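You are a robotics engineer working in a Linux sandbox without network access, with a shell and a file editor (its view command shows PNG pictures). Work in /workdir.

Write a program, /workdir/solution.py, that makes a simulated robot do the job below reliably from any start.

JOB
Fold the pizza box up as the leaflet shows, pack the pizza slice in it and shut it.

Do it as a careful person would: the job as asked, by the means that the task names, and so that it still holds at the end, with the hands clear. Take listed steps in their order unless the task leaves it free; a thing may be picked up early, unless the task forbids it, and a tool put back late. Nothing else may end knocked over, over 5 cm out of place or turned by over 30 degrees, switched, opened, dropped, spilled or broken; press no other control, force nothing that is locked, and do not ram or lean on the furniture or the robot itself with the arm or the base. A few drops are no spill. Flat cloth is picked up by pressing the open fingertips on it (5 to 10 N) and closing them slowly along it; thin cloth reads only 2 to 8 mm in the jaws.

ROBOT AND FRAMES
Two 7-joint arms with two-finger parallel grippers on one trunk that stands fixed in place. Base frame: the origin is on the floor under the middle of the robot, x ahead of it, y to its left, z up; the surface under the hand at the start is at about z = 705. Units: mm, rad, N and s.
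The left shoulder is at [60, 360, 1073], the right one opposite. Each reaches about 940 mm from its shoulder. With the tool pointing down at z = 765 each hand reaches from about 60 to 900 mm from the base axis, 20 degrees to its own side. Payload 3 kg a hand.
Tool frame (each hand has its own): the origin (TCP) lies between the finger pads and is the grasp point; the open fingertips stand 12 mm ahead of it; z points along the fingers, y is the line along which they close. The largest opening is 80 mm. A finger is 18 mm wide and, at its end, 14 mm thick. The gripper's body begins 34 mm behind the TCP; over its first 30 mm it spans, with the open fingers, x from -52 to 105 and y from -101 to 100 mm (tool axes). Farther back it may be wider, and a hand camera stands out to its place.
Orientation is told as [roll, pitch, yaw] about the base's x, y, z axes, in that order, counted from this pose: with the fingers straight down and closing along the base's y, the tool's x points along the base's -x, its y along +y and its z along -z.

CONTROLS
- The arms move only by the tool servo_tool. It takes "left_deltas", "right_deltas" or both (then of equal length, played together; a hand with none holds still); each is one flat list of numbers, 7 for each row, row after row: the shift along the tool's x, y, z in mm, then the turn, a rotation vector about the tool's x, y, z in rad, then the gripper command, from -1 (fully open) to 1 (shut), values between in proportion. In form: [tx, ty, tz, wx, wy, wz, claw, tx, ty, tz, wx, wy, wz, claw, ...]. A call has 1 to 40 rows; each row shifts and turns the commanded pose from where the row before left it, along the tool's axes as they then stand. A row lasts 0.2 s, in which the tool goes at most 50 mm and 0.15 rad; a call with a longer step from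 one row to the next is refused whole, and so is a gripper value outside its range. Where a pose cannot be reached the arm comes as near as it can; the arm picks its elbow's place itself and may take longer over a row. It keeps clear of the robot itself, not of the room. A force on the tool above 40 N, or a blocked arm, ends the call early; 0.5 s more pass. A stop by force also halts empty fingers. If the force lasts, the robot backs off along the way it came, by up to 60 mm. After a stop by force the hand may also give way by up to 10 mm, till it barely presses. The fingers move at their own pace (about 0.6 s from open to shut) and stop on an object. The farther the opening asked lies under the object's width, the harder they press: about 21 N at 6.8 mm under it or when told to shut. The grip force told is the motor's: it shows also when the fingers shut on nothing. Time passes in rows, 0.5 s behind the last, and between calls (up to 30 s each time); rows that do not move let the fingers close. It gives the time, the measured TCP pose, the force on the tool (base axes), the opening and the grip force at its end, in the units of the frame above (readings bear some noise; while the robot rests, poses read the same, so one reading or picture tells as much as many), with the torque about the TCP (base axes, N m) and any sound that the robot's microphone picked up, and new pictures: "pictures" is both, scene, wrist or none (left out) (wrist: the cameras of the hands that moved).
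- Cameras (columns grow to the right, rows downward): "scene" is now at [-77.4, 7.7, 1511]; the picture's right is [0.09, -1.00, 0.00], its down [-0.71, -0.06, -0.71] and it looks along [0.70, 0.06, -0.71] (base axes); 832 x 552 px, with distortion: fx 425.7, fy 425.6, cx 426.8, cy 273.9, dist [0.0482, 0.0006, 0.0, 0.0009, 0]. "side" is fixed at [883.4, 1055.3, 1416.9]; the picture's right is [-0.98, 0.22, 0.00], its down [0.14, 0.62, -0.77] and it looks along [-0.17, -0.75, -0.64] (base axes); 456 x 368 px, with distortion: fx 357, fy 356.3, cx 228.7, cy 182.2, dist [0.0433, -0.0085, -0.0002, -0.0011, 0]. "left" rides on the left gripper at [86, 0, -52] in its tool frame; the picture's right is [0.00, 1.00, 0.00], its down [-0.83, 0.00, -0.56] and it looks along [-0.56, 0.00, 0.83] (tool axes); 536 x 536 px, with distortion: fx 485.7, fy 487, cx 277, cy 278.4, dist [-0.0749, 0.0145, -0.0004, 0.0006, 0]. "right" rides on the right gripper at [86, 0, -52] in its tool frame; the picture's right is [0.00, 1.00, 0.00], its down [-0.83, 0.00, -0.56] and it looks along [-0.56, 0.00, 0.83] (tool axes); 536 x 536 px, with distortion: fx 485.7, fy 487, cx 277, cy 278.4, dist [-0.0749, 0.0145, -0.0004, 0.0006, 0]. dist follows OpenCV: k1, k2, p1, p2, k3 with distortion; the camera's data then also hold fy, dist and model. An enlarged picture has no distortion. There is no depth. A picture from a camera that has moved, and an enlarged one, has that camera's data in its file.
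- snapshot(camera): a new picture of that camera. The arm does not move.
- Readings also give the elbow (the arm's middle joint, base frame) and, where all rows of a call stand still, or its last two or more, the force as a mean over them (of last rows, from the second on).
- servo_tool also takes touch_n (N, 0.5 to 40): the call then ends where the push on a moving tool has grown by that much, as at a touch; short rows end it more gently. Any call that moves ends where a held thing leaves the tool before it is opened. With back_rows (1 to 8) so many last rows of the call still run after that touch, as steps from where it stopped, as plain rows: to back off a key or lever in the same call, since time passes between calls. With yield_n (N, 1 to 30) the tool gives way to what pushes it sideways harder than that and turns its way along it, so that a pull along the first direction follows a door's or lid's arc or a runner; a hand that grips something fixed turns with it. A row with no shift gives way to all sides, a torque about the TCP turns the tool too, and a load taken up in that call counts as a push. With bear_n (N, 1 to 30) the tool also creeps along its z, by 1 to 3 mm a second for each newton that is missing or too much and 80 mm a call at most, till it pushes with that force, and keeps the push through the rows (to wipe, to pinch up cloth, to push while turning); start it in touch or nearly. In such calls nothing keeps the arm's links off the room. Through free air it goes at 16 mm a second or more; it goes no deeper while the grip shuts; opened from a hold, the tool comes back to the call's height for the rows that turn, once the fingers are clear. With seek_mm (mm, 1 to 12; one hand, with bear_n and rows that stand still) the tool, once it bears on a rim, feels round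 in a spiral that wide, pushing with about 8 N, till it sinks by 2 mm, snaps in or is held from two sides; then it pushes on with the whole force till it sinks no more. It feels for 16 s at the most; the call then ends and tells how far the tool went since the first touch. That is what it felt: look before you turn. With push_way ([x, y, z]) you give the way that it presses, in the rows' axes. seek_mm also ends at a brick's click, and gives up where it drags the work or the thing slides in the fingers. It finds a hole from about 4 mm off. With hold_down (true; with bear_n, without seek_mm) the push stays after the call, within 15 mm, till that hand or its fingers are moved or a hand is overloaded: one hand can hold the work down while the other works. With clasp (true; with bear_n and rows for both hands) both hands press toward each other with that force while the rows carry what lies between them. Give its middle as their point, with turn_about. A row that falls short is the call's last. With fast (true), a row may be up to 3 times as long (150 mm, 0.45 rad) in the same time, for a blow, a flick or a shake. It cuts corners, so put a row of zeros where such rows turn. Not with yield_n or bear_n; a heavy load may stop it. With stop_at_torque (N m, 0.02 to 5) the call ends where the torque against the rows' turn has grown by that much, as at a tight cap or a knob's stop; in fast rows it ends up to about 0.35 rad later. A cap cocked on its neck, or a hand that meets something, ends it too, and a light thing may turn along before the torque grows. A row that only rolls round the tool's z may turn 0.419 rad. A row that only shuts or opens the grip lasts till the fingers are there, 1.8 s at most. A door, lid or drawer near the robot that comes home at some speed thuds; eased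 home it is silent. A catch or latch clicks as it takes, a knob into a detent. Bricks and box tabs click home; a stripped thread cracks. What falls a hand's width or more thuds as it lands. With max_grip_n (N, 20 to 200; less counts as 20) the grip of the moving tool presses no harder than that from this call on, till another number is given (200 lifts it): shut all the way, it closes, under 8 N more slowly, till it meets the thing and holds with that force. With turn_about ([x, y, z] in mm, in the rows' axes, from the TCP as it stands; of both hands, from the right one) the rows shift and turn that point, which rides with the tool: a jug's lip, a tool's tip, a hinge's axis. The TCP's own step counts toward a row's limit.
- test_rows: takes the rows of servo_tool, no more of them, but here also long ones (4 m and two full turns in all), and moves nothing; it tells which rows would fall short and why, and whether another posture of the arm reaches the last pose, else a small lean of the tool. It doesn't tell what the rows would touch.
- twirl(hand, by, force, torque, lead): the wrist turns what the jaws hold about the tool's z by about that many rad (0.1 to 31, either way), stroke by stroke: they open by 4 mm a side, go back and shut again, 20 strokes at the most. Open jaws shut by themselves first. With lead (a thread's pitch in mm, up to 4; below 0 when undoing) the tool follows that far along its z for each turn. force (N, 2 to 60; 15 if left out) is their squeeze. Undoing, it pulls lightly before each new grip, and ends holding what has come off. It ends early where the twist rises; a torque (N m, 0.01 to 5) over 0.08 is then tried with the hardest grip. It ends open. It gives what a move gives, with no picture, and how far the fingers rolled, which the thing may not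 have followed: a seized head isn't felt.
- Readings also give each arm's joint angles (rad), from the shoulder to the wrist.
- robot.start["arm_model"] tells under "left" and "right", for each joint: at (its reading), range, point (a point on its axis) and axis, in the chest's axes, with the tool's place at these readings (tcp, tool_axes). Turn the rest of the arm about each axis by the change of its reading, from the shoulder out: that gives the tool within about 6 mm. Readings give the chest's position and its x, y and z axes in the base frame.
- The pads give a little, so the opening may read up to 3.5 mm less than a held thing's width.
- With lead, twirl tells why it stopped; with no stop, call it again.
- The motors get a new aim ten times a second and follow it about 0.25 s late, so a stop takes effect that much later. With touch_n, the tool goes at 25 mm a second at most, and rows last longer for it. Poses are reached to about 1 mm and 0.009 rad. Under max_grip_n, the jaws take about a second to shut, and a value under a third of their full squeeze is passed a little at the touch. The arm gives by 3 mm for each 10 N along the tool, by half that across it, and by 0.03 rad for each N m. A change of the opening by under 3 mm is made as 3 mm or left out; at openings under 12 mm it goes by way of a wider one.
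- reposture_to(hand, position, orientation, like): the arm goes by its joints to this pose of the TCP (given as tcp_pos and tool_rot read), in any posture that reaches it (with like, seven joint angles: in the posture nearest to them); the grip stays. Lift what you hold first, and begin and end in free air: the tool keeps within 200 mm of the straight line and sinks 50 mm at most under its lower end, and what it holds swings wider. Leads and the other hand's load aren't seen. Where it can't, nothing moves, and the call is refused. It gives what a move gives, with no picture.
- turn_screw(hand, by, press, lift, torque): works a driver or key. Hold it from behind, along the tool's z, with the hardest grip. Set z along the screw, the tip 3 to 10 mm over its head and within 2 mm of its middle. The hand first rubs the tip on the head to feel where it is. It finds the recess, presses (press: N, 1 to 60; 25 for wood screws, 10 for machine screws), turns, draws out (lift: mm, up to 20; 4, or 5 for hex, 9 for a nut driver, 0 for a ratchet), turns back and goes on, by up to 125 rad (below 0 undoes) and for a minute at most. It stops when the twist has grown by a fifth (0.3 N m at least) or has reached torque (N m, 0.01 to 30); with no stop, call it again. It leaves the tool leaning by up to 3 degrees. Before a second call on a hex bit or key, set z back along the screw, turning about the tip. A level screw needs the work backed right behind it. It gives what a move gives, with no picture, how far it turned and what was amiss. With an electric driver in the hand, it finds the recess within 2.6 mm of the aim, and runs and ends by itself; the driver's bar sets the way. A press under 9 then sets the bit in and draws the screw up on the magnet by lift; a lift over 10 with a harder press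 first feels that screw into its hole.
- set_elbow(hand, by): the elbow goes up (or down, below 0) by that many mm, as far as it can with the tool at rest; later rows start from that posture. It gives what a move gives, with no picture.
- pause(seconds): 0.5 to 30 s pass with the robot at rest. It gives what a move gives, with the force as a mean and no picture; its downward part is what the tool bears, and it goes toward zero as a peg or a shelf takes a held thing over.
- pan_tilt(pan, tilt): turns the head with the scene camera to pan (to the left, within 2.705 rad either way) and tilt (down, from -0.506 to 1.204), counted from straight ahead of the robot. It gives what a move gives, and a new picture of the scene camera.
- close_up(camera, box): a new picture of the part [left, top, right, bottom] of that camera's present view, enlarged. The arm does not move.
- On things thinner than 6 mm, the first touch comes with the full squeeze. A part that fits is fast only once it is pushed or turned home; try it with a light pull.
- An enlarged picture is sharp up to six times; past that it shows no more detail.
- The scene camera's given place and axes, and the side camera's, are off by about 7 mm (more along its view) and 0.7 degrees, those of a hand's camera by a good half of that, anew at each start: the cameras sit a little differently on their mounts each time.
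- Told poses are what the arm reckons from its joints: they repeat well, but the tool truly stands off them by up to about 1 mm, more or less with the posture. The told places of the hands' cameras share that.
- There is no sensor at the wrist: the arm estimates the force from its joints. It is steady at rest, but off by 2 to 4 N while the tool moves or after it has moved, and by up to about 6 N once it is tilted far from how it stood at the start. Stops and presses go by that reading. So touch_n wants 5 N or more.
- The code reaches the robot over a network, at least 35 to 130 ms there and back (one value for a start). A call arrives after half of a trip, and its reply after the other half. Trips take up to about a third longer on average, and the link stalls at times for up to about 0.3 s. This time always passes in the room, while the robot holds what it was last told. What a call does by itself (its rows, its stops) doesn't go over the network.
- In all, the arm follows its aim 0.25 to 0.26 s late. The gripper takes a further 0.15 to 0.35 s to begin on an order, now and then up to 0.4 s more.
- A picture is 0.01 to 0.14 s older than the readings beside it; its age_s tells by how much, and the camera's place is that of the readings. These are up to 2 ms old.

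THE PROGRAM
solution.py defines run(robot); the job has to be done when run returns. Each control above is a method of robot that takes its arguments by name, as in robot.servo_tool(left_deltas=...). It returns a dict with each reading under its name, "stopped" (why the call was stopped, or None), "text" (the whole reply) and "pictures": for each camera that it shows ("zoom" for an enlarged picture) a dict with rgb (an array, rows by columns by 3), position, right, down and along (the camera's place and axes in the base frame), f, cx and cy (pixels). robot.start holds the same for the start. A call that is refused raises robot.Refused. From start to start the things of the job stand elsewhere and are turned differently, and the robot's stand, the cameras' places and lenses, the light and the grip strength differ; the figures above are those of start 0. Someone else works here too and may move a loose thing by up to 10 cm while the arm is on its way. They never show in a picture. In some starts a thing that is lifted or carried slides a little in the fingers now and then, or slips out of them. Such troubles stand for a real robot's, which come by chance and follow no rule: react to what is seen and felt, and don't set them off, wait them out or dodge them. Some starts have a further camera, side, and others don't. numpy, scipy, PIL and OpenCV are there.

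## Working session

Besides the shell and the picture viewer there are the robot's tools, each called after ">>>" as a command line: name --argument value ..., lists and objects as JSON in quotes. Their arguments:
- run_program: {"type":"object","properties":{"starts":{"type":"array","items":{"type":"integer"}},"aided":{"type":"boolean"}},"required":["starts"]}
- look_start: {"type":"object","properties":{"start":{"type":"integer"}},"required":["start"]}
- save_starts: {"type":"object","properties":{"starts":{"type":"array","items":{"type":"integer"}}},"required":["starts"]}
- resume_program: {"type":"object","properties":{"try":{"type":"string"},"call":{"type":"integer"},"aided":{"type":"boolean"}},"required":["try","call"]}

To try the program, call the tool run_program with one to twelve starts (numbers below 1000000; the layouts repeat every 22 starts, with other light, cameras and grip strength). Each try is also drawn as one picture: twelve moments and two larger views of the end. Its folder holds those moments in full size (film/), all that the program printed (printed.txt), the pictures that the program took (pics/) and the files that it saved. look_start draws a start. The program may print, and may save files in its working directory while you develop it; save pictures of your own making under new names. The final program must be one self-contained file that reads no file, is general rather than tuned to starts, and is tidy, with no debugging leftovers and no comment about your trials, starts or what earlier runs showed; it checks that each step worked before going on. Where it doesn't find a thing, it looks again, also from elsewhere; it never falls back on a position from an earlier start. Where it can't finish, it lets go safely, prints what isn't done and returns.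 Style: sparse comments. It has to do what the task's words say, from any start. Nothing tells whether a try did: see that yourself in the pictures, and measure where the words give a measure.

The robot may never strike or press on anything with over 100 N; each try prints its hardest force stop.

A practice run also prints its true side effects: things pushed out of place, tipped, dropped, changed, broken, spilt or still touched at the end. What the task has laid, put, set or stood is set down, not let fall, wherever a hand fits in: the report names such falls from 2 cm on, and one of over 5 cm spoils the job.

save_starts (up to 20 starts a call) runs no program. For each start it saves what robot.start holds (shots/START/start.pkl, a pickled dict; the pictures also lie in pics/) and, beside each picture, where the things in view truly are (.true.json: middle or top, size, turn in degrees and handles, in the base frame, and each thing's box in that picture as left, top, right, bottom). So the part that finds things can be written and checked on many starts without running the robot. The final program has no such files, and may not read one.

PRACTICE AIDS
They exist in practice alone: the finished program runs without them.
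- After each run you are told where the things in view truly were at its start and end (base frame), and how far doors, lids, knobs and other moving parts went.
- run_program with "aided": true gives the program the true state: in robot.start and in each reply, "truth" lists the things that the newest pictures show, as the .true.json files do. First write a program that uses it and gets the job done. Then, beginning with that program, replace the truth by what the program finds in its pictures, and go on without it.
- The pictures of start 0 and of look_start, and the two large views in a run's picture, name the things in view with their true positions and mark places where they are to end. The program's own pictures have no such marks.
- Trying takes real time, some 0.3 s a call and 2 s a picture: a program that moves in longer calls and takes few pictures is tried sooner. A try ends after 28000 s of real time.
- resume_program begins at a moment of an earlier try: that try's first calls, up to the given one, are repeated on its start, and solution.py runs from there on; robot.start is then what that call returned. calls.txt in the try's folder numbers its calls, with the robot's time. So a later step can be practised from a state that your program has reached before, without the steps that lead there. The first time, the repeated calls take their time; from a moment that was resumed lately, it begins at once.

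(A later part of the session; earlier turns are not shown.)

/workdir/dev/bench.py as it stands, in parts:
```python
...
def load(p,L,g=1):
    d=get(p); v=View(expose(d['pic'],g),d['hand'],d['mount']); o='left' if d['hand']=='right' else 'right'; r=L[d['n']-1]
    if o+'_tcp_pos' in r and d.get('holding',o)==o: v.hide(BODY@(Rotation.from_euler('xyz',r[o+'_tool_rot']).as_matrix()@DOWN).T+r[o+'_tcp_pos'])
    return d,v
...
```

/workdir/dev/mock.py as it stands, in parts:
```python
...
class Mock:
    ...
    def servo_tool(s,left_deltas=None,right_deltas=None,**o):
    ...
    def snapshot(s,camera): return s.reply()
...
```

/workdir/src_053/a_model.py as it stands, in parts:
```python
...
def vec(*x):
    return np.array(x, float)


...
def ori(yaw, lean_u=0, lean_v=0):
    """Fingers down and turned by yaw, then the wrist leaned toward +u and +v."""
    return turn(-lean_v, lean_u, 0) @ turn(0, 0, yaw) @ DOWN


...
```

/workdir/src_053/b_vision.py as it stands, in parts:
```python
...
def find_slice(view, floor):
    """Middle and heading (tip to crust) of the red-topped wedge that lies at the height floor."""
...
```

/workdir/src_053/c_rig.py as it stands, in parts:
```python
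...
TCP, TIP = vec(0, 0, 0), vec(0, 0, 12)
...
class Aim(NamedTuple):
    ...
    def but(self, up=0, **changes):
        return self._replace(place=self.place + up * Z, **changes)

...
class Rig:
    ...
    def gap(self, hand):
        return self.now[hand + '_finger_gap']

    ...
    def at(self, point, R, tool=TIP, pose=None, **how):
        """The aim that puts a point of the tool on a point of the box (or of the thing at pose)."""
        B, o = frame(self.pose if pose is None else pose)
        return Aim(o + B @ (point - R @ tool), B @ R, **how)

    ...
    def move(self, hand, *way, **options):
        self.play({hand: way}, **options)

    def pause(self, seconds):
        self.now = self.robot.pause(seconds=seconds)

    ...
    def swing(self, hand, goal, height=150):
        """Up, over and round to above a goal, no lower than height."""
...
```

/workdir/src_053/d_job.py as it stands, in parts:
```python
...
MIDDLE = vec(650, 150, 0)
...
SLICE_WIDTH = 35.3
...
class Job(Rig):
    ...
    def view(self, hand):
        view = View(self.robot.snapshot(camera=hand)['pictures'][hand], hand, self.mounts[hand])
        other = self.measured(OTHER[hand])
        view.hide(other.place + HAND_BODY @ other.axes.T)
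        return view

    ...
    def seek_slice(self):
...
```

```bash
cd /workdir; cat runs/056_start5/grip.txt; echo; cat runs/056_start7/grip.txt
```

```text
20 L 42.3 +1.7>-1.0 -0.3>+0.6 -0.3>-0.1 -0.3>-0.7 -0.3>-0.1 +0.1>+1.3 +0.1>-0.1 +0.1>+0.2 +0.3>-0.4
20 R 51.3 -0.3>+0.0 -0.3>-0.4 -0.1>-0.1 -0.1>+0.3 -0.1>+0.3 +0.3>-0.3 +0.3>-0.1 +0.3>-0.4 -0.3>+0.4 | 2.3 1.8 1.6 2.3 1.8 1.6 1.5 1.6 1.6
20 L 80 +0.0>-0.6 -0.4>+0.2 +0.0>-0.2 -0.2>-0.1 +0.0>-0.5 -0.4>-0.7 +0.0>-0.8 -0.4>+1.2 +0.0>+0.2
20 R 42.3 +0.1>+0.4 +0.1>-0.2 +0.1>+0.1 +0.1>-0.1 +0.5>-0.7 +0.5>+1.7 -0.5>+0.0 -0.5>-0.6 -0.5>-0.2 | 3.9 3.2 3.1 3.1 3.1 3.8 3.0 3.0 3.0
20 L 38 +0.0>-0.4 -0.4>-0.2 -0.4>-0.9 -0.4>+1.7 -0.4>-0.1 -0.4>+0.5 -0.4>-0.1 -0.4>+0.0 -0.4>-0.6
20 R 60 +0.0>-1.0 +0.0>+1.4 +0.0>+1.5 +0.0>-0.1 +0.0>-0.5 +0.0>+0.1 +0.2>-0.1 -0.4>+1.2 -0.4>-0.2 | 2.2 2.2 2.2 2.4 2.0 2.2 2.0 2.0 2.0
200 L 42.3 +0.1>-0.4 +0.1>-0.2 +0.1>+0.4 +0.1>-0.3 +0.1>-0.1 +0.1>+0.5 +0.1>-0.1 +0.1>+0.0 +0.1>+0.6
200 R 51.3 +0.3>-0.4 +0.3>+0.2 +0.3>+0.4 +0.3>-0.3 +0.3>+0.3 +0.3>-0.3 +0.3>-0.1 +0.3>+0.4 +0.3>-0.2 | 1.2 1.2 1.2 1.2 1.2 1.2 1.2 1.2 1.4
200 L 80 +0.0>-0.4 -0.2>+0.6 +0.0>-0.2 -0.2>+0.3 -0.4>+0.3 -0.4>+0.1 +0.0>+0.0 +0.0>+0.4 +0.0>+0.0
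200 R 42.3 +0.5>-0.4 +0.5>+0.2 +0.5>+0.4 +0.5>-0.3 +0.5>+0.3 +0.5>-0.3 +0.5>-0.1 +0.5>+0.4 +0.5>-0.2 | 1.6 1.6 1.4 1.4 1.4 1.4 1.4 1.4 1.4
200 L 38 +0.0>+0.0 +0.0>+0.4 +0.0>-0.2 +0.0>+0.1 +0.0>-0.5 +0.0>-0.1 +0.0>+0.2 +0.0>-0.4 +0.0>+0.0
200 R 60 -0.4>-0.4 -0.4>+0.2 -0.4>+0.4 -0.4>-0.3 -0.4>+0.3 -0.4>-0.3 -0.4>-0.1 -0.4>+0.4 -0.4>-0.2 | 1.2 1.2 1.4 1.1 1.2 1.2 1.1 1.2 1.1

20 L 42.3 -0.1>+0.0 -0.1>+0.5 -0.1>+0.1 -0.1>-0.5 -0.1>-0.3 -0.1>+1.3 -0.1>-0.5 -0.1>+0.0 -0.1>+0.1
20 R 51.3 -0.2>+0.0 -0.2>-0.3 +0.1>+0.1 +0.1>-0.5 +0.1>+0.1 +0.1>-0.5 +0.1>+0.2 -0.2>-0.4 -0.2>+0.1 | 1.6 1.5 1.6 1.7 1.4 1.2 1.4 1.2 1.2
20 L 80 -0.1>-1.1 -0.5>+0.8 -0.5>+1.4 -0.1>-0.1 -0.1>+0.4 -0.5>+0.6 -0.1>-0.0 -0.5>+0.0 -0.1>+0.1
20 R 42.3 -0.1>+0.0 -0.1>+0.5 -0.1>-0.6 -0.5>-1.2 -0.5>+1.2 -0.5>-0.2 -0.5>-0.0 -0.5>+0.4 -0.5>-0.2 | 2.9 2.2 2.0 2.2 2.2 2.0 2.2 2.2 2.3
20 L 38 +0.1>+0.0 +0.1>+0.5 +0.1>-0.1 +0.1>-0.1 +0.1>-0.7 +0.1>-0.2 +0.1>+0.2 +0.1>-0.4 +0.1>+0.1
20 R 60 -0.1>+0.0 -0.1>-0.3 +0.3>+0.1 +0.3>+0.3 +0.3>-0.3 +0.3>+0.2 +0.3>-0.0 -0.4>+1.1 -0.4>-0.6 | 1.6 1.6 1.6 1.6 1.6 1.6 1.4 1.6 1.6
200 L 42.3 -0.1>+0.0 -0.1>+0.5 -0.1>-0.1 -0.1>-0.1 -0.1>-0.7 -0.1>-0.2 -0.1>+0.2 -0.1>-0.4 -0.1>+0.1
200 R 51.3 +0.1>-0.4 +0.1>-0.3 +0.1>+0.1 +0.1>-0.5 +0.1>+0.1 +0.1>+0.6 +0.1>-0.0 +0.1>+0.0 +0.1>-0.6 | 1.3 1.2 1.3 1.2 1.3 1.4 1.1 1.2 1.4
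200 L 80 -0.1>-0.4 -0.5>+0.1 -0.1>+0.1 -0.1>-0.1 -0.1>-0.3 -0.5>-0.2 -0.1>+0.2 -0.1>-0.4 -0.1>+0.5
200 R 42.3 +0.2>-0.4 +0.2>-0.3 +0.2>+0.1 +0.2>-0.5 +0.2>+0.1 +0.2>+0.6 +0.2>-0.0 +0.2>+0.0 +0.2>-0.6 | 1.4 1.4 1.6 1.4 1.6 1.8 1.2 1.5 1.4
200 L 38 +0.5>+0.3 +0.5>-0.3 +0.5>+0.1 +0.5>-0.5 +0.5>+0.1 +0.5>+0.2 +0.5>-0.5 +0.5>+0.0 +0.5>+0.5
200 R 60 -0.4>-0.4 -0.4>-0.3 -0.4>+0.1 -0.4>-0.5 -0.4>+0.1 -0.4>+0.6 -0.4>-0.0 -0.4>+0.0 -0.4>-0.6 | 1.2 1.3 1.4 1.3 1.2 1.3 1.4 1.2 1.4
```

```bash
cd /workdir
cat > src/x.py <<'EOF'

def run(robot):
    job = Job(robot)
    job.pose=MIDDLE
    job.plate=vec(650,-130)
    job.swing('left',job.aim['left']._replace(place=vec(450,480,1000)))
    piece=job.seek_slice(); home=None
    f=open('grip.txt','w')
    def rd(): r=job.now; return f"{r['right_finger_gap']}/{r['right_gripper_force']}"+('!' if r['stopped'] else '')
    def close_to(aim,d):
        t=job.now['t']; job.move('right', aim.but(gap=SLICE_WIDTH-d),may_slip=True); return f"{rd()}[{job.now['t']-t:.1f}]"
    S=[(-6,2),(-6,3),(-6,0,1.7),(-6,-1,2.1),(-6,-0.5,1.2,2.9)]
    for k in range(20):
        for _ in range(2 if k==0 else 1):
            grip = job.at(vec(8, 0, 33.5), ori(0), TCP, piece, gap=SLICE_WIDTH + 16)
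            job.swing('right', grip.but(up=70), 100)
            piece=find_slice(job.view('right'),5)
        grip = job.at(vec(8, 0, 33.5), ori(0), TCP, piece, gap=SLICE_WIDTH + 16); home=home or grip
        job.move('right', grip.but(step=20), max_grip_n=200)
        a=job.view('right'); im0=robot.snapshot(camera='right')['pictures']['right']['rgb']
        o=[close_to(grip,d) for d in S[k%5]][1:]
        for _ in range(2): job.pause(0.5); o.append(rd())
        im1=robot.snapshot(camera='right')['pictures']['right']['rgb']
        g=lambda im:cv2.cvtColor(im,cv2.COLOR_RGB2GRAY)
        m=cv2.matchTemplate(g(im1)[300:536,200:350],g(im0)[360:480,235:320],cv2.TM_SQDIFF); y,x=np.unravel_index(m.argmin(),m.shape)
        o.append(f'shift {(y-60)/4:.1f},{(x-35)/4.5:.1f}')
        job.move('right', grip.but(up=12,step=6,gap=None),may_slip=True); o.append('up '+rd())
        job.move('right', home.but(up=12,step=6,gap=None),home.but(up=0.5,step=4,gap=None),may_slip=True); o.append(rd())
        print(S[k%5][1:],*o,file=f,flush=True)
        job.move('right', job.aim['right'].but(gap=SLICE_WIDTH + 16),may_slip=True)
        job.move('right', job.aim['right'].but(up=70))
        piece=find_slice(job.view('right'),5)
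EOF
sed -i "s/a=job.view('right'); im0/im0/" src/x.py; src/mk x; echo ok
```

```text
ok
```

>>> run_program --starts '[5,7,13]' --aided true

```text
start 5: the program ran to its end; ended at 263 s after 306 calls; force stops 0; side effects: pizza slice broken; picture: runs/057_start5/film.png
truly, at the start (base frame, mm): pizza box middle [637.0, 255.0, 706.0], turned 14.0 degrees; pizza slice middle [630.0, -77.0, 726.0], turned -93.0 degrees; pizza box inside top [637.0, 257.0, 708.0], turned 14.0 degrees; pizza plate middle [635.0, -77.0, 714.0], turned -93.0 degrees; pizza box left back ear middle [511.0, 327.0, 706.0], turned to 0.0 degrees (shut 90.0, open 0.0); pizza box left lid wing middle [497.0, 433.0, 706.0], turned to 0.0 degrees (shut 90.0, open 0.0); pizza box left side middle [534.0, 230.0, 706.0], turned to -0.0 degrees (shut 90.0, open 0.0); pizza box back wall middle [613.0, 356.0, 706.0], turned to -0.0 degrees (shut 90.0, open 0.0); pizza box lid middle [589.0, 452.0, 706.0], turned to 0.0 degrees (shut 90.0, open 0.0); pizza box left front ear middle [558.0, 133.0, 706.0], turned to -0.0 degrees (shut 90.0, open 0.0); pizza box inner wall middle [677.0, 91.0, 706.0], turned to -0.0 degrees (shut 90.0, open 0.0); pizza box wall top middle [670.0, 122.0, 706.0], turned to -0.0 degrees (shut 90.0, open 0.0); pizza box lid flap middle [567.0, 543.0, 706.0], turned to 0.0 degrees (shut 90.0, open 0.0); pizza box front wall middle [662.0, 154.0, 706.0], turned to -0.0 degrees (shut 90.0, open 0.0); pizza box right lid wing middle [680.0, 477.0, 706.0], turned to 0.0 degrees (shut 90.0, open 0.0); pizza box right back ear middle [716.0, 378.0, 706.0], turned to 0.0 degrees (shut 90.0, open 0.0)
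truly, at the end (base frame, mm): pizza box middle [637.0, 255.0, 706.0], turned 14.0 degrees; pizza slice middle [631.0, -96.0, 724.0], turned -93.0 degrees; pizza box inside top [637.0, 257.0, 708.0], turned 14.0 degrees; pizza plate middle [635.0, -77.0, 714.0], turned -93.0 degrees; pizza box inner wall middle [677.0, 91.0, 706.0], turned to -0.0 degrees (shut 90.0, open 0.0); pizza box wall top middle [670.0, 122.0, 706.0], turned to -0.0 degrees (shut 90.0, open 0.0); pizza box left front ear middle [558.0, 133.0, 706.0], turned to -0.0 degrees (shut 90.0, open 0.0); pizza box front wall middle [662.0, 154.0, 706.0], turned to -0.0 degrees (shut 90.0, open 0.0); pizza box left lid wing middle [497.0, 433.0, 706.0], turned to 0.0 degrees (shut 90.0, open 0.0); pizza box right front ear middle [764.0, 183.0, 706.0], turned to -0.0 degrees (shut 90.0, open 0.0); pizza box lid flap middle [567.0, 543.0, 706.0], turned to 0.0 degrees (shut 90.0, open 0.0); pizza box lid middle [589.0, 452.0, 706.0], turned to 0.0 degrees (shut 90.0, open 0.0); coffee mill drawer middle [768.0, -370.0, 737.0], slid to 0.0 (shut 0.0, open 75.0); coffee mill middle [790.0, -370.0, 788.0], turned -90.0 degrees; pizza box left back ear middle [511.0, 327.0, 706.0], turned to 0.0 degrees (shut 90.0, open 0.0); coffee pad middle [900.0, -275.0, 723.0], turned 0.0 degrees
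truly, parts that move: pizza box left back ear turns from 90 (shut) to 0 (open) degrees: 0 at the start, 0 to 0 on the way, 0 at the end; pizza box left lid wing turns from 90 (shut) to 0 (open) degrees: 0 at the start, 0 to 0 on the way, 0 at the end; pizza box left side turns from 90 (shut) to 0 (open) degrees: -0 at the start, -0 to -0 on the way, -0 at the end; pizza box back wall turns from 90 (shut) to 0 (open) degrees: -0 at the start, -0 to -0 on the way, -0 at the end; pizza box lid turns from 90 (shut) to 0 (open) degrees: 0 at the start, 0 to 0 on the way, 0 at the end; pizza box left front ear turns from 90 (shut) to 0 (open) degrees: -0 at the start, -0 to -0 on the way, -0 at the end; pizza box inner wall turns from 90 (shut) to 0 (open) degrees: -0 at the start, -0 to -0 on the way, -0 at the end; pizza box wall top turns from 90 (shut) to 0 (open) degrees: -0 at the start, -0 to -0 on the way, -0 at the end

start 7: the program crashed; ended at 111 s after 121 calls; force stops 1, the hardest at 40 N; side effects: pizza slice is still touched; picture: runs/057_start7/film.png
truly, at the start (base frame, mm): pizza box middle [654.0, 172.0, 706.0], turned -20.0 degrees; pizza slice middle [665.0, -188.0, 726.0], turned -89.0 degrees; pizza box inside top [654.0, 174.0, 708.0], turned -20.0 degrees; pizza plate middle [669.0, -188.0, 714.0], turned -89.0 degrees; pizza box inner wall middle [597.0, 13.0, 706.0], turned to -0.0 degrees (shut 90.0, open 0.0); pizza box left side middle [554.0, 208.0, 706.0], turned to -0.0 degrees (shut 90.0, open 0.0); pizza box left back ear middle [588.0, 302.0, 706.0], turned to 0.0 degrees (shut 90.0, open 0.0); pizza box wall top middle [608.0, 43.0, 706.0], turned to -0.0 degrees (shut 90.0, open 0.0); pizza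 box right front ear middle [720.0, 42.0, 706.0], turned to -0.0 degrees (shut 90.0, open 0.0); pizza box left front ear middle [520.0, 114.0, 706.0], turned to -0.0 degrees (shut 90.0, open 0.0); pizza box front wall middle [619.0, 74.0, 706.0], turned to -0.0 degrees (shut 90.0, open 0.0); coffee mill middle [790.0, -470.0, 788.0], turned -90.0 degrees; pizza box left lid wing middle [634.0, 397.0, 706.0], turned to 0.0 degrees (shut 90.0, open 0.0); pizza box back wall middle [689.0, 270.0, 706.0], turned to -0.0 degrees (shut 90.0, open 0.0); coffee pad middle [900.0, -375.0, 723.0], turned 0.0 degrees; coffee pad middle [900.0, -375.0, 711.0], turned 0.0 degrees
truly, at the end (base frame, mm): pizza box middle [654.0, 172.0, 706.0], turned -20.0 degrees; pizza slice middle [668.0, -183.0, 722.0], turned -89.0 degrees; pizza box inside top [654.0, 174.0, 708.0], turned -20.0 degrees; pizza plate middle [669.0, -188.0, 714.0], turned -89.0 degrees; pizza box inner wall middle [597.0, 13.0, 706.0], turned to -0.0 degrees (shut 90.0, open 0.0); pizza box right front ear middle [720.0, 42.0, 706.0], turned to -0.0 degrees (shut 90.0, open 0.0); pizza box wall top middle [608.0, 43.0, 706.0], turned to -0.0 degrees (shut 90.0, open 0.0); pizza box front wall middle [619.0, 74.0, 706.0], turned to -0.0 degrees (shut 90.0, open 0.0); coffee mill middle [790.0, -470.0, 788.0], turned -90.0 degrees; pizza box right side middle [754.0, 136.0, 706.0], turned to -0.0 degrees (shut 90.0, open 0.0); pizza box left front ear middle [520.0, 114.0, 706.0], turned to -0.0 degrees (shut 90.0, open 0.0); pizza box left lid wing middle [634.0, 397.0, 706.0], turned to 0.0 degrees (shut 90.0, open 0.0); pizza box left back ear middle [588.0, 302.0, 706.0], turned to 0.0 degrees (shut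 90.0, open 0.0); coffee mill crank middle [790.0, -537.0, 903.0], turned to 0.0 degrees (shut 0.0, open 360.0); pizza box left side middle [554.0, 208.0, 706.0], turned to -0.0 degrees (shut 90.0, open 0.0); pizza box lid middle [722.0, 362.0, 706.0], turned to 0.0 degrees (shut 90.0, open 0.0)
truly, parts that move: pizza box inner wall turns from 90 (shut) to 0 (open) degrees: -0 at the start, -0 to -0 on the way, -0 at the end; pizza box left side turns from 90 (shut) to 0 (open) degrees: -0 at the start, -0 to -0 on the way, -0 at the end; pizza box left back ear turns from 90 (shut) to 0 (open) degrees: 0 at the start, 0 to 0 on the way, 0 at the end; pizza box wall top turns from 90 (shut) to 0 (open) degrees: -0 at the start, -0 to -0 on the way, -0 at the end; pizza box right front ear turns from 90 (shut) to 0 (open) degrees: -0 at the start, -0 to -0 on the way, -0 at the end; pizza box left front ear turns from 90 (shut) to 0 (open) degrees: -0 at the start, -0 to -0 on the way, -0 at the end; pizza box front wall turns from 90 (shut) to 0 (open) degrees: -0 at the start, -0 to -0 on the way, -0 at the end; pizza box left lid wing turns from 90 (shut) to 0 (open) degrees: 0 at the start, 0 to 0 on the way, 0 at the end
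Traceback (most recent call last):
  File "solution.py", line 1197, in run
    job.move('right', home.but(up=12,step=6,gap=None),home.but(up=0.5,step=4,gap=None),may_slip=True); o.append(rd())
    ~~~~~~~~^^^^^^^^^^^^^^^^^^^^^^^^^^^^^^^^^^^^^^^^^^^^^^^^^^^^^^^^^^^^^^^^^^^^^^^^^^^^^^^^^^^^^^^^^
  File "solution.py", line 474, in move
    self.play({hand: way}, **options)
    ~~~~~~~~~^^^^^^^^^^^^^^^^^^^^^^^^
  File "solution.py", line 469, in play
    raise Trouble(self.now['stopped'])
<run_path>.Trouble: stopped in row 4 (right hand): the force on the tool passed its limit at 40 N (the readings are from after the stop); the commanded pose is now the measured one

start 13: the program crashed; ended at 123 s after 124 calls; force stops 1, the hardest at 40 N; side effects: pizza slice broken; pizza slice is still touched; picture: runs/057_start13/film.png
truly, at the start (base frame, mm): pizza box middle [589.0, 66.0, 706.0], turned 26.0 degrees; pizza slice middle [584.0, -278.0, 726.0], turned -76.0 degrees; pizza box inside top [588.0, 67.0, 708.0], turned 26.0 degrees; pizza plate middle [588.0, -276.0, 714.0], turned -76.0 degrees; pizza box right back ear middle [640.0, 202.0, 706.0], turned to 0.0 degrees (shut 90.0, open 0.0); pizza box right side middle [684.0, 113.0, 706.0], turned to -0.0 degrees (shut 90.0, open 0.0); pizza box back wall middle [543.0, 159.0, 706.0], turned to -0.0 degrees (shut 90.0, open 0.0); pizza box right lid wing middle [583.0, 292.0, 706.0], turned to 0.0 degrees (shut 90.0, open 0.0); pizza box right front ear middle [728.0, 23.0, 706.0], turned to -0.0 degrees (shut 90.0, open 0.0); pizza box left front ear middle [538.0, -71.0, 706.0], turned to -0.0 degrees (shut 90.0, open 0.0); pizza box lid middle [500.0, 247.0, 706.0],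 turned to 0.0 degrees (shut 90.0, open 0.0); pizza box front wall middle [635.0, -27.0, 706.0], turned to -0.0 degrees (shut 90.0, open 0.0); pizza box left back ear middle [450.0, 109.0, 706.0], turned to 0.0 degrees (shut 90.0, open 0.0); pizza box left side middle [494.0, 19.0, 706.0], turned to -0.0 degrees (shut 90.0, open 0.0); pizza box wall top middle [649.0, -57.0, 706.0], turned to -0.0 degrees (shut 90.0, open 0.0); pizza box inner wall middle [663.0, -86.0, 706.0], turned to -0.0 degrees (shut 90.0, open 0.0)
truly, at the end (base frame, mm): pizza box middle [589.0, 66.0, 706.0], turned 26.0 degrees; pizza slice middle [592.0, -299.0, 721.0], turned -76.0 degrees; pizza box inside top [588.0, 67.0, 708.0], turned 26.0 degrees; pizza plate middle [589.0, -277.0, 714.0], turned -76.0 degrees; pizza box inner wall middle [663.0, -86.0, 706.0], turned to -0.0 degrees (shut 90.0, open 0.0); pizza box left front ear middle [538.0, -71.0, 706.0], turned to -0.0 degrees (shut 90.0, open 0.0); pizza box wall top middle [649.0, -57.0, 706.0], turned to -0.0 degrees (shut 90.0, open 0.0); pizza box front wall middle [635.0, -27.0, 706.0], turned to -0.0 degrees (shut 90.0, open 0.0); coffee mill drawer middle [718.0, -570.0, 737.0], slid to 0.0 (shut 0.0, open 75.0); pizza box left side middle [494.0, 19.0, 706.0], turned to -0.0 degrees (shut 90.0, open 0.0); coffee mill middle [740.0, -570.0, 788.0], turned -90.0 degrees; pizza box lid flap middle [458.0, 332.0, 706.0], turned to 0.0 degrees (shut 90.0, open 0.0); pizza box right front ear middle [728.0, 23.0, 706.0], turned to -0.0 degrees (shut 90.0, open 0.0); pizza box right lid wing middle [583.0, 292.0, 706.0], turned to 0.0 degrees (shut 90.0, open 0.0); treat tray middle [686.0, -340.0, 388.0], turned 0.0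 degrees; pizza box lid middle [500.0, 247.0, 706.0], turned to 0.0 degrees (shut 90.0, open 0.0)
truly, parts that move: pizza box right back ear turns from 90 (shut) to 0 (open) degrees: 0 at the start, 0 to 0 on the way, 0 at the end; pizza box right side turns from 90 (shut) to 0 (open) degrees: -0 at the start, -0 to -0 on the way, -0 at the end; pizza box back wall turns from 90 (shut) to 0 (open) degrees: -0 at the start, -0 to -0 on the way, -0 at the end; pizza box right lid wing turns from 90 (shut) to 0 (open) degrees: 0 at the start, 0 to 0 on the way, 0 at the end; pizza box right front ear turns from 90 (shut) to 0 (open) degrees: -0 at the start, -0 to -0 on the way, -0 at the end; pizza box left front ear turns from 90 (shut) to 0 (open) degrees: -0 at the start, -0 to -0 on the way, -0 at the end; pizza box lid turns from 90 (shut) to 0 (open) degrees: 0 at the start, 0 to 0 on the way, 0 at the end; pizza box front wall turns from 90 (shut) to 0 (open) degrees: -0 at the start, -0 to -0 on the way, -0 at the end
Traceback (most recent call last):
  File "solution.py", line 1197, in run
    job.move('right', home.but(up=12,step=6,gap=None),home.but(up=0.5,step=4,gap=None),may_slip=True); o.append(rd())
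    ~~~~~~~~^^^^^^^^^^^^^^^^^^^^^^^^^^^^^^^^^^^^^^^^^^^^^^^^^^^^^^^^^^^^^^^^^^^^^^^^^^^^^^^^^^^^^^^^^
  File "solution.py", line 474, in move
    self.play({hand: way}, **options)
    ~~~~~~~~~^^^^^^^^^^^^^^^^^^^^^^^^
  File "solution.py", line 469, in play
    raise Trouble(self.now['stopped'])
<run_path>.Trouble: stopped in row 6 (right hand): the force on the tool passed its limit at 40 N (the readings are from after the stop); the commanded pose is now the measured one
```

```bash
cd /workdir; for s in 5 7 13; do echo == $s; sort -s -k1,3 runs/057_start$s/grip.txt; done
```

```text
== 5
(-0.5, 1.2, 2.9) 36.2/0.1[1.0] 33.6/1.4[1.3] 32.8/0.1[1.9] 32.8/0.1 32.8/0.1 shift 0.5,-2.2 up 32.8/0.0 32.8/0.0
(-0.5, 1.2, 2.9) 35.8/0.3[1.0] 35.8/0.2[0.7] 32.8/0.1[1.3] 32.8/0.8 32.8/0.1 shift 0.2,-2.2 up 32.8/0.2 32.8/0.6
(-0.5, 1.2, 2.9) 35.8/0.7[1.2] 35.8/0.0[0.7] 32.8/0.2[1.3] 32.8/0.4 32.8/0.5 shift 0.2,-2.7 up 32.8/0.1 32.8/0.0
(-0.5, 1.2, 2.9) 36.0/0.2[1.1] 33.0/0.1[1.3] 33.0/0.0[0.7] 33.0/0.1 33.0/0.0 shift 0.2,-3.1 up 33.0/0.0 32.8/0.0
(-1, 2.1) 36.0/0.1[1.0] 33.2/0.3[1.2] 33.2/0.4 33.2/0.4 shift -0.5,-3.6 up 33.0/0.0 33.2/1.1
(-1, 2.1) 36.8/0.1[1.0] 33.2/2.0![1.3] 33.2/1.5 33.2/1.5 shift 0.8,-3.3 up 33.2/1.5 33.2/1.4
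(-1, 2.1) 36.8/0.2[1.1] 32.8/0.0[1.3] 32.8/0.1 32.8/0.2 shift 0.2,-3.6 up 32.8/0.0 32.8/0.0
(-1, 2.1) 36.8/0.3[0.9] 32.8/0.6[1.3] 32.8/0.4 32.8/0.3 shift 0.2,-2.7 up 32.8/0.0 32.8/0.0
(0, 1.7) 35.0/0.0[1.1] 35.0/0.4[0.8] 35.0/0.1 35.0/0.4 shift 1.2,0.0 up 35.0/0.1 35.0/0.1
(0, 1.7) 35.6/0.1[1.0] 32.8/1.2[1.2] 32.8/1.4 32.8/1.4 shift 0.0,-3.1 up 32.8/1.9 32.8/0.9
(0, 1.7) 35.6/0.2[1.2] 32.8/0.0[1.3] 32.8/0.0 32.8/0.1 shift 0.5,-2.4 up 32.8/0.1 32.8/0.1
(0, 1.7) 35.8/0.5[1.2] 32.8/0.2[1.3] 32.8/0.1 32.8/0.0 shift -0.2,-3.1 up 32.8/0.1 32.8/0.1
(2,) 32.8/0.4[1.2] 32.8/0.7 32.8/0.0 shift 0.5,-2.9 up 32.8/0.1 32.8/0.0
(2,) 33.2/1.4![1.5] 33.2/1.8 33.2/0.9 shift 0.2,-0.4 up 33.2/1.3 33.2/1.0
(2,) 33.6/0.1[0.9] 33.6/0.1 33.6/0.1 shift 0.5,-2.0 up 33.6/0.3 33.6/0.1
(2,) 33.8/0.0[1.2] 33.8/0.1 33.8/0.0 shift 0.2,-3.6 up 33.8/0.0 33.8/0.1
(3,) 31.6/2.7![1.3] 31.6/2.0 31.6/2.0 shift 0.8,-2.7 up 31.6/1.2 31.6/2.4
(3,) 32.0/0.7[0.9] 32.0/0.9 32.0/0.6 shift 0.2,-2.4 up 32.0/1.1 32.0/0.9
(3,) 32.8/0.1[1.2] 32.8/0.1 32.8/0.0 shift -0.2,-3.8 up 32.8/0.1 32.8/0.0
(3,) 32.8/0.6[1.0] 32.8/0.0 32.8/0.0 shift 0.5,-3.8 up 32.8/0.1 32.8/0.1
== 7
(-0.5, 1.2, 2.9) 35.5/0.1[1.0] 35.5/0.4[0.8] 27.4/11.8[1.3] 32.9/0.3 27.4/10.1 shift 0.5,6.4 up 32.2/1.0 32.2/0.2
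(-1, 2.1) 36.6/0.1[1.2] 33.7/0.2[1.3] 33.7/0.1 33.7/0.5 shift 1.2,3.1 up 33.7/0.1 33.7/0.1
(0, 1.7) 35.5/0.0[1.2] 32.6/0.6[1.4] 32.6/0.2 32.6/0.5 shift 0.2,3.6 up 32.6/0.6 32.6/0.2
(2,) 33.3/0.6[1.2] 33.3/0.7 33.3/0.5 shift 0.8,2.7 up 33.7/1.5 33.7/1.4
(2,) 33.3/0.8[1.0] 33.3/0.8 33.3/0.7 shift -0.2,4.4 up 32.9/0.2 32.9/0.0
(3,) 30.7/4.1![1.3] 33.3/0.2 28.1/0.9 shift 0.5,2.9 up 32.6/1.7 32.6/1.0
(3,) 32.6/1.9[1.1] 32.6/0.6 32.6/0.9 shift 1.0,4.4 up 32.9/0.9 32.6/1.0
== 13
(-0.5, 1.2, 2.9) 36.1/0.0[1.2] 33.5/0.7[1.4] 32.8/1.5[1.7] 32.8/1.5 32.8/1.1 shift 0.5,-7.8 up 32.9/1.4 32.8/0.9
(-1, 2.1) 35.9/0.0[1.2] 33.1/0.8![1.5] 33.1/1.1 33.1/0.6 shift 2.0,-7.8 up 33.1/0.8 33.1/1.1
(0, 1.7) 35.8/0.0[1.2] 32.9/1.2[1.3] 33.0/1.2 33.0/1.5 shift 0.8,-5.6 up 32.9/0.9 32.9/0.8
(2,) 31.6/2.3[1.2] 31.6/2.4 31.6/2.4 shift 0.5,-5.1 up 31.6/1.7 31.6/2.1
(2,) 33.3/1.3![1.2] 33.4/0.9 33.3/1.5 shift 0.5,-6.2 up 33.4/2.0 33.1/1.5
(3,) 30.2/4.7![1.5] 33.3/1.3 27.3/3.4 shift -0.2,-4.2 up 32.6/0.0 32.8/0.0
(3,) 32.9/2.9[1.1] 32.8/1.6 32.8/1.0 shift 1.0,-6.7 up 32.8/1.5 32.8/1.3
```

```bash
cd /workdir
cat > src/x.py <<'EOF'

def run(robot):
    job = Job(robot)
    f=open('grip.txt','w')
    def go(rows,**k):
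        D=sum(([0,0,dz,0,0,0,1-g/40] for dz,g in rows),[]); return robot.servo_tool(left_deltas=D,right_deltas=D,pictures='none',**k)
    def rd(E): r=robot.pause(seconds=0.5); return f"{r['left_finger_gap']-E:+.1f},{r['right_finger_gap']-E:+.1f}"
    for name in ('ref','V1','V2','V3','S1'):
        for up in ((0,) if name=='ref' else (1.0,1.4)):
            o=[]
            for E in (31,31.4,31.8,32.2):
                go([(-4,44)],max_grip_n=200)
                if name=='ref': r=go([(4,E)])
                if name=='V1': r=go([(2,E),(2,E+up)])
                if name=='V2': r=go([(2,E),(1,E),(1,E+up)])
                if name=='V3': r=go([(2,E)]); r=go([(2,E+up)])
                if name=='S1': r=go([(4,44),(0,E),(0,E+up)])
                o.append(rd(E))
            print(name,up,*o,file=f,flush=True)
EOF
src/mk x; echo ok
```

```text
ok
```

>>> run_program --starts '[13]' --aided true

```text
start 13: the program ran to its end; ended at 152 s after 116 calls; force stops 0; side effects: none; picture: runs/058_start13/film.png
truly, at the start (base frame, mm): pizza box middle [589.0, 66.0, 706.0], turned 26.0 degrees; pizza slice middle [584.0, -278.0, 726.0], turned -76.0 degrees; pizza box inside top [588.0, 67.0, 708.0], turned 26.0 degrees; pizza plate middle [588.0, -276.0, 714.0], turned -76.0 degrees; pizza box right back ear middle [640.0, 202.0, 706.0], turned to 0.0 degrees (shut 90.0, open 0.0); pizza box right side middle [684.0, 113.0, 706.0], turned to -0.0 degrees (shut 90.0, open 0.0); pizza box back wall middle [543.0, 159.0, 706.0], turned to -0.0 degrees (shut 90.0, open 0.0); pizza box right lid wing middle [583.0, 292.0, 706.0], turned to 0.0 degrees (shut 90.0, open 0.0); pizza box right front ear middle [728.0, 23.0, 706.0], turned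 to -0.0 degrees (shut 90.0, open 0.0); pizza box left front ear middle [538.0, -71.0, 706.0], turned to -0.0 degrees (shut 90.0, open 0.0); pizza box lid middle [500.0, 247.0, 706.0], turned to 0.0 degrees (shut 90.0, open 0.0); pizza box front wall middle [635.0, -27.0, 706.0], turned to -0.0 degrees (shut 90.0, open 0.0); pizza box left back ear middle [450.0, 109.0, 706.0], turned to 0.0 degrees (shut 90.0, open 0.0); pizza box left side middle [494.0, 19.0, 706.0], turned to -0.0 degrees (shut 90.0, open 0.0); pizza box wall top middle [649.0, -57.0, 706.0], turned to -0.0 degrees (shut 90.0, open 0.0); pizza box inner wall middle [663.0, -86.0, 706.0], turned to -0.0 degrees (shut 90.0, open 0.0)
truly, at the end (base frame, mm): pizza box middle [589.0, 66.0, 706.0], turned 26.0 degrees; pizza slice middle [584.0, -278.0, 726.0], turned -76.0 degrees; pizza box inside top [588.0, 67.0, 708.0], turned 26.0 degrees; pizza plate middle [588.0, -276.0, 714.0], turned -76.0 degrees; pizza box right back ear middle [640.0, 202.0, 706.0], turned to 0.0 degrees (shut 90.0, open 0.0); pizza box right side middle [684.0, 113.0, 706.0], turned to -0.0 degrees (shut 90.0, open 0.0); pizza box back wall middle [543.0, 159.0, 706.0], turned to -0.0 degrees (shut 90.0, open 0.0); pizza box right lid wing middle [583.0, 292.0, 706.0], turned to 0.0 degrees (shut 90.0, open 0.0); pizza box right front ear middle [728.0, 23.0, 706.0], turned to -0.0 degrees (shut 90.0, open 0.0); pizza box left front ear middle [538.0, -71.0, 706.0], turned to -0.0 degrees (shut 90.0, open 0.0); pizza box lid middle [500.0, 247.0, 706.0], turned to 0.0 degrees (shut 90.0, open 0.0); pizza box front wall middle [635.0, -27.0, 706.0], turned to -0.0 degrees (shut 90.0, open 0.0); pizza box left back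 ear middle [450.0, 109.0, 706.0], turned to 0.0 degrees (shut 90.0, open 0.0); pizza box left side middle [494.0, 19.0, 706.0], turned to -0.0 degrees (shut 90.0, open 0.0); pizza box wall top middle [649.0, -57.0, 706.0], turned to -0.0 degrees (shut 90.0, open 0.0); pizza box inner wall middle [663.0, -86.0, 706.0], turned to -0.0 degrees (shut 90.0, open 0.0)
truly, parts that move: pizza box right back ear turns from 90 (shut) to 0 (open) degrees: 0 at the start, 0 to 0 on the way, 0 at the end; pizza box right side turns from 90 (shut) to 0 (open) degrees: -0 at the start, -0 to -0 on the way, -0 at the end; pizza box back wall turns from 90 (shut) to 0 (open) degrees: -0 at the start, -0 to -0 on the way, -0 at the end; pizza box right lid wing turns from 90 (shut) to 0 (open) degrees: 0 at the start, 0 to 0 on the way, 0 at the end; pizza box right front ear turns from 90 (shut) to 0 (open) degrees: -0 at the start, -0 to -0 on the way, -0 at the end; pizza box left front ear turns from 90 (shut) to 0 (open) degrees: -0 at the start, -0 to -0 on the way, -0 at the end; pizza box lid turns from 90 (shut) to 0 (open) degrees: 0 at the start, 0 to 0 on the way, 0 at the end; pizza box front wall turns from 90 (shut) to 0 (open) degrees: -0 at the start, -0 to -0 on the way, -0 at the end
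```

```bash
cd /workdir; cat runs/058_start13/grip.txt
```

```text
ref 0 -0.1,-0.1 -0.5,-0.5 +0.2,+0.2 -0.2,-0.2
V1 1.0 +1.0,+1.0 +0.6,+0.6 +1.2,+1.2 +0.8,+0.8
V1 1.4 +1.0,+1.0 +1.6,+1.6 +1.2,+1.2 +1.9,+1.9
V2 1.0 -0.1,+1.2 -0.5,-0.1 +0.2,+0.4 -0.2,+0.8
V2 1.4 +1.8,-0.1 +0.5,-0.5 +0.1,+0.2 +2.6,-0.2
V3 1.0 -0.2,-0.1 +0.5,-0.5 +0.1,+0.2 -0.3,-0.2
V3 1.4 -0.2,-0.1 +0.5,-0.5 +0.1,+0.2 +2.6,-0.2
S1 1.0 -0.2,-0.1 +0.5,-0.5 +0.1,+0.2 -0.3,-0.2
S1 1.4 -0.2,-0.1 +0.5,-0.5 +0.1,+0.2 +2.6,-0.2
```

```bash
cd /workdir
cat > src/x.py <<'EOF'

def run(robot):
    import pickle
    job = Job(robot)
    job.pose=MIDDLE
    job.plate=vec(650,-130)
    job.swing('left',job.aim['left']._replace(place=vec(450,480,1000)))
    piece=job.seek_slice(); out=[]
    def rd(): r=job.now; return f"{r['right_finger_gap']}/{r['right_gripper_force']}"+('!' if r['stopped'] else '')
    def snap(): return robot.snapshot(camera='right')
    def film(name,aim,want,n=11,**k):
        g0=rd(); job.move('right', aim.but(gap=want),may_slip=True,**k); a=rd()
        P=[snap()['pictures']['right']['rgb'][400:] for _ in range(n)]
        job.pause(0.5); b=rd(); job.pause(0.5)
        out.append((f'{name} {g0} ask {want:.1f} {a} {b} {rd()}',job.gap('right'),np.array(P))); pickle.dump(out,open('film.pkl','wb'))
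    for k in range(18):
        T={t['name']:t for t in snap()['truth']}['pizza slice']; piece=vec(*T['centre'][:2],T['yaw']+90)
        grip = job.at(vec(8, 0, 33.5), ori(0), TCP, piece, gap=SLICE_WIDTH + 12)
        job.swing('right', grip.but(up=50), 80)
        job.move('right', grip.but(up=2,step=20), max_grip_n=200)
        p=k%6
        if p<4:
            job.move('right', grip.but(up=2,gap=SLICE_WIDTH+(1,0,-1,0.5)[p]),may_slip=True); job.pause(0.5)
            if p==3: job.move('right', grip.but(up=2,gap=job.gap('right')-1.9),may_slip=True); job.pause(0.5)
            film(f'P{p+1}',grip,job.gap('right')-1.9)
        elif p==4: film('P5',grip,SLICE_WIDTH-3)
        else:
            job.move('right', grip.but(up=2,gap=80)); film('P6',grip,SLICE_WIDTH-3.5,n=20,max_grip_n=20)
        job.move('right', job.aim['right'].but(gap=SLICE_WIDTH + 12),may_slip=True)
        job.move('right', job.aim['right'].but(up=50))
EOF
src/mk x; cat > dev/film.py <<'EOF'
import pickle,sys,numpy as np,cv2
for run in sys.argv[1:]:
    O=pickle.load(open(f'runs/{run}/film.pkl','rb')); print(run)
    for txt,g1,P in sorted(O,key=lambda o:o[0][:2]):
        G=P.astype(np.float32).mean(3); last=G[-1]
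        row=last[45:70].mean(0); dr=np.diff(row)
        xl=60+np.argmin(dr[60:170]); xr=380+np.argmax(dr[380:490])
        out=[]
        for g in G:
            s=[]
            for x in (xl,xr):
                T=last[42:75,x-10:x+16] if x==xl else last[42:75,x-16:x+10]
                m=cv2.matchTemplate(g[42:75],T,cv2.TM_SQDIFF)[0]
                lo,hi=(0,250) if x==xl else (280,len(m)); i=lo+np.argmin(m[lo:hi]); i=min(max(i,1),len(m)-2)
                s.append(i+0.5*(m[i-1]-m[i+1])/(m[i-1]-2*m[i]+m[i+1]))
            out.append(s[1]-s[0])
        out=(np.array(out)-out[-1])/4.7; n=np.max(np.nonzero(abs(out)>0.15)[0],initial=-1)+1
        print(txt,'|',' '.join(f'{o:+.1f}' for o in out[:n] if o<12))
EOF
echo ok
```

```text
ok
```

>>> run_program --starts '[61,7]' --aided true

```text
start 61: the program ran to its end; ended at 206 s after 415 calls; force stops 0; side effects: none; picture: runs/059_start61/film.png
truly, at the start (base frame, mm): pizza box middle [729.0, 169.0, 706.0], turned -17.0 degrees; pizza slice middle [769.0, -116.0, 726.0], turned -97.0 degrees; pizza box inside top [730.0, 171.0, 708.0], turned -17.0 degrees; pizza box left back ear middle [658.0, 297.0, 706.0], turned to 0.0 degrees (shut 90.0, open 0.0); pizza box left side middle [628.0, 201.0, 706.0], turned to -0.0 degrees (shut 90.0, open 0.0); pizza box left lid wing middle [701.0, 394.0, 706.0], turned to 0.0 degrees (shut 90.0, open 0.0); pizza box left front ear middle [598.0, 106.0, 706.0], turned to -0.0 degrees (shut 90.0, open 0.0); pizza box inner wall middle [678.0, 8.0, 706.0], turned to -0.0 degrees (shut 90.0, open 0.0); pizza box back wall middle [760.0, 268.0, 706.0], turned to -0.0 degrees (shut 90.0, open 0.0); pizza box wall top middle [688.0, 39.0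, 706.0], turned to -0.0 degrees (shut 90.0, open 0.0); pizza plate middle [774.0, -117.0, 714.0], turned -97.0 degrees; pizza box lid middle [790.0, 362.0, 706.0], turned to 0.0 degrees (shut 90.0, open 0.0); pizza box front wall middle [698.0, 70.0, 706.0], turned to -0.0 degrees (shut 90.0, open 0.0); pizza box lid flap middle [818.0, 452.0, 706.0], turned to 0.0 degrees (shut 90.0, open 0.0); pizza box right front ear middle [800.0, 42.0, 706.0], turned to -0.0 degrees (shut 90.0, open 0.0); pizza box right back ear middle [860.0, 233.0, 706.0], turned to 0.0 degrees (shut 90.0, open 0.0)
truly, at the end (base frame, mm): pizza box middle [729.0, 169.0, 706.0], turned -17.0 degrees; pizza slice middle [773.0, -127.0, 726.0], turned -99.0 degrees; pizza box inside top [730.0, 171.0, 708.0], turned -17.0 degrees; pizza plate middle [774.0, -117.0, 714.0], turned -97.0 degrees; pizza box inner wall middle [678.0, 8.0, 706.0], turned to -0.0 degrees (shut 90.0, open 0.0); pizza box right front ear middle [800.0, 42.0, 706.0], turned to -0.0 degrees (shut 90.0, open 0.0); pizza box front wall middle [698.0, 70.0, 706.0], turned to -0.0 degrees (shut 90.0, open 0.0); pizza box right side middle [830.0, 137.0, 706.0], turned to -0.0 degrees (shut 90.0, open 0.0); pizza box left front ear middle [598.0, 106.0, 706.0], turned to -0.0 degrees (shut 90.0, open 0.0); pizza box left side middle [628.0, 201.0, 706.0], turned to -0.0 degrees (shut 90.0, open 0.0); pizza box right back ear middle [860.0, 233.0, 706.0], turned to 0.0 degrees (shut 90.0, open 0.0); pizza box left lid wing middle [701.0, 394.0, 706.0], turned to 0.0 degrees (shut 90.0, open 0.0); pizza box left back ear middle [658.0, 297.0, 706.0], turned to 0.0 degrees (shut 90.0, open 0.0); pizza box back wall middle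 [760.0, 268.0, 706.0], turned to -0.0 degrees (shut 90.0, open 0.0)
truly, parts that move: pizza box left back ear turns from 90 (shut) to 0 (open) degrees: 0 at the start, 0 to 0 on the way, 0 at the end; pizza box left side turns from 90 (shut) to 0 (open) degrees: -0 at the start, -0 to -0 on the way, -0 at the end; pizza box left lid wing turns from 90 (shut) to 0 (open) degrees: 0 at the start, 0 to 0 on the way, 0 at the end; pizza box left front ear turns from 90 (shut) to 0 (open) degrees: -0 at the start, -0 to -0 on the way, -0 at the end; pizza box inner wall turns from 90 (shut) to 0 (open) degrees: -0 at the start, -0 to -0 on the way, -0 at the end; pizza box back wall turns from 90 (shut) to 0 (open) degrees: -0 at the start, -0 to -0 on the way, -0 at the end; pizza box wall top turns from 90 (shut) to 0 (open) degrees: -0 at the start, -0 to -0 on the way, -0 at the end; pizza box lid turns from 90 (shut) to 0 (open) degrees: 0 at the start, 0 to 0 on the way, 0 at the end

start 7: the program ran to its end; ended at 231 s after 414 calls; force stops 0; side effects: none; picture: runs/059_start7/film.png
truly, at the start (base frame, mm): pizza box middle [654.0, 172.0, 706.0], turned -20.0 degrees; pizza slice middle [665.0, -188.0, 726.0], turned -89.0 degrees; pizza box inside top [654.0, 174.0, 708.0], turned -20.0 degrees; pizza plate middle [669.0, -188.0, 714.0], turned -89.0 degrees; pizza box inner wall middle [597.0, 13.0, 706.0], turned to -0.0 degrees (shut 90.0, open 0.0); pizza box left side middle [554.0, 208.0, 706.0], turned to -0.0 degrees (shut 90.0, open 0.0); pizza box left back ear middle [588.0, 302.0, 706.0], turned to 0.0 degrees (shut 90.0, open 0.0); pizza box wall top middle [608.0, 43.0, 706.0], turned to -0.0 degrees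 (shut 90.0, open 0.0); pizza box right front ear middle [720.0, 42.0, 706.0], turned to -0.0 degrees (shut 90.0, open 0.0); pizza box left front ear middle [520.0, 114.0, 706.0], turned to -0.0 degrees (shut 90.0, open 0.0); pizza box front wall middle [619.0, 74.0, 706.0], turned to -0.0 degrees (shut 90.0, open 0.0); coffee mill middle [790.0, -470.0, 788.0], turned -90.0 degrees; pizza box left lid wing middle [634.0, 397.0, 706.0], turned to 0.0 degrees (shut 90.0, open 0.0); pizza box back wall middle [689.0, 270.0, 706.0], turned to -0.0 degrees (shut 90.0, open 0.0); coffee pad middle [900.0, -375.0, 723.0], turned 0.0 degrees; coffee pad middle [900.0, -375.0, 711.0], turned 0.0 degrees
truly, at the end (base frame, mm): pizza box middle [654.0, 172.0, 706.0], turned -20.0 degrees; pizza slice middle [670.0, -197.0, 726.0], turned -92.0 degrees; pizza box inside top [654.0, 174.0, 708.0], turned -20.0 degrees; pizza plate middle [670.0, -189.0, 714.0], turned -89.0 degrees; pizza box inner wall middle [597.0, 13.0, 706.0], turned to -0.0 degrees (shut 90.0, open 0.0); pizza box right front ear middle [720.0, 42.0, 706.0], turned to -0.0 degrees (shut 90.0, open 0.0); pizza box wall top middle [608.0, 43.0, 706.0], turned to -0.0 degrees (shut 90.0, open 0.0); pizza box front wall middle [619.0, 74.0, 706.0], turned to -0.0 degrees (shut 90.0, open 0.0); coffee mill middle [790.0, -470.0, 788.0], turned -90.0 degrees; pizza box right side middle [754.0, 136.0, 706.0], turned to -0.0 degrees (shut 90.0, open 0.0); pizza box left lid wing middle [634.0, 397.0, 706.0], turned to 0.0 degrees (shut 90.0, open 0.0); pizza box left front ear middle [520.0, 114.0, 706.0], turned to -0.0 degrees (shut 90.0, open 0.0); pizza box left back ear middle [588.0, 302.0, 706.0],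 turned to 0.0 degrees (shut 90.0, open 0.0); coffee carafe middle [1004.0, -427.0, 763.0], turned 170.0 degrees; pizza box left side middle [554.0, 208.0, 706.0], turned to -0.0 degrees (shut 90.0, open 0.0); coffee dripper middle [1007.0, -428.0, 864.0], turned 170.0 degrees
truly, parts that move: pizza box inner wall turns from 90 (shut) to 0 (open) degrees: -0 at the start, -0 to -0 on the way, -0 at the end; pizza box left side turns from 90 (shut) to 0 (open) degrees: -0 at the start, -0 to -0 on the way, -0 at the end; pizza box left back ear turns from 90 (shut) to 0 (open) degrees: 0 at the start, 0 to 0 on the way, 0 at the end; pizza box wall top turns from 90 (shut) to 0 (open) degrees: -0 at the start, -0 to -0 on the way, -0 at the end; pizza box right front ear turns from 90 (shut) to 0 (open) degrees: -0 at the start, -0 to -0 on the way, -0 at the end; pizza box left front ear turns from 90 (shut) to 0 (open) degrees: -0 at the start, -0 to -0 on the way, -0 at the end; pizza box front wall turns from 90 (shut) to 0 (open) degrees: -0 at the start, -0 to -0 on the way, -0 at the end; pizza box left lid wing turns from 90 (shut) to 0 (open) degrees: 0 at the start, 0 to 0 on the way, 0 at the end
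```

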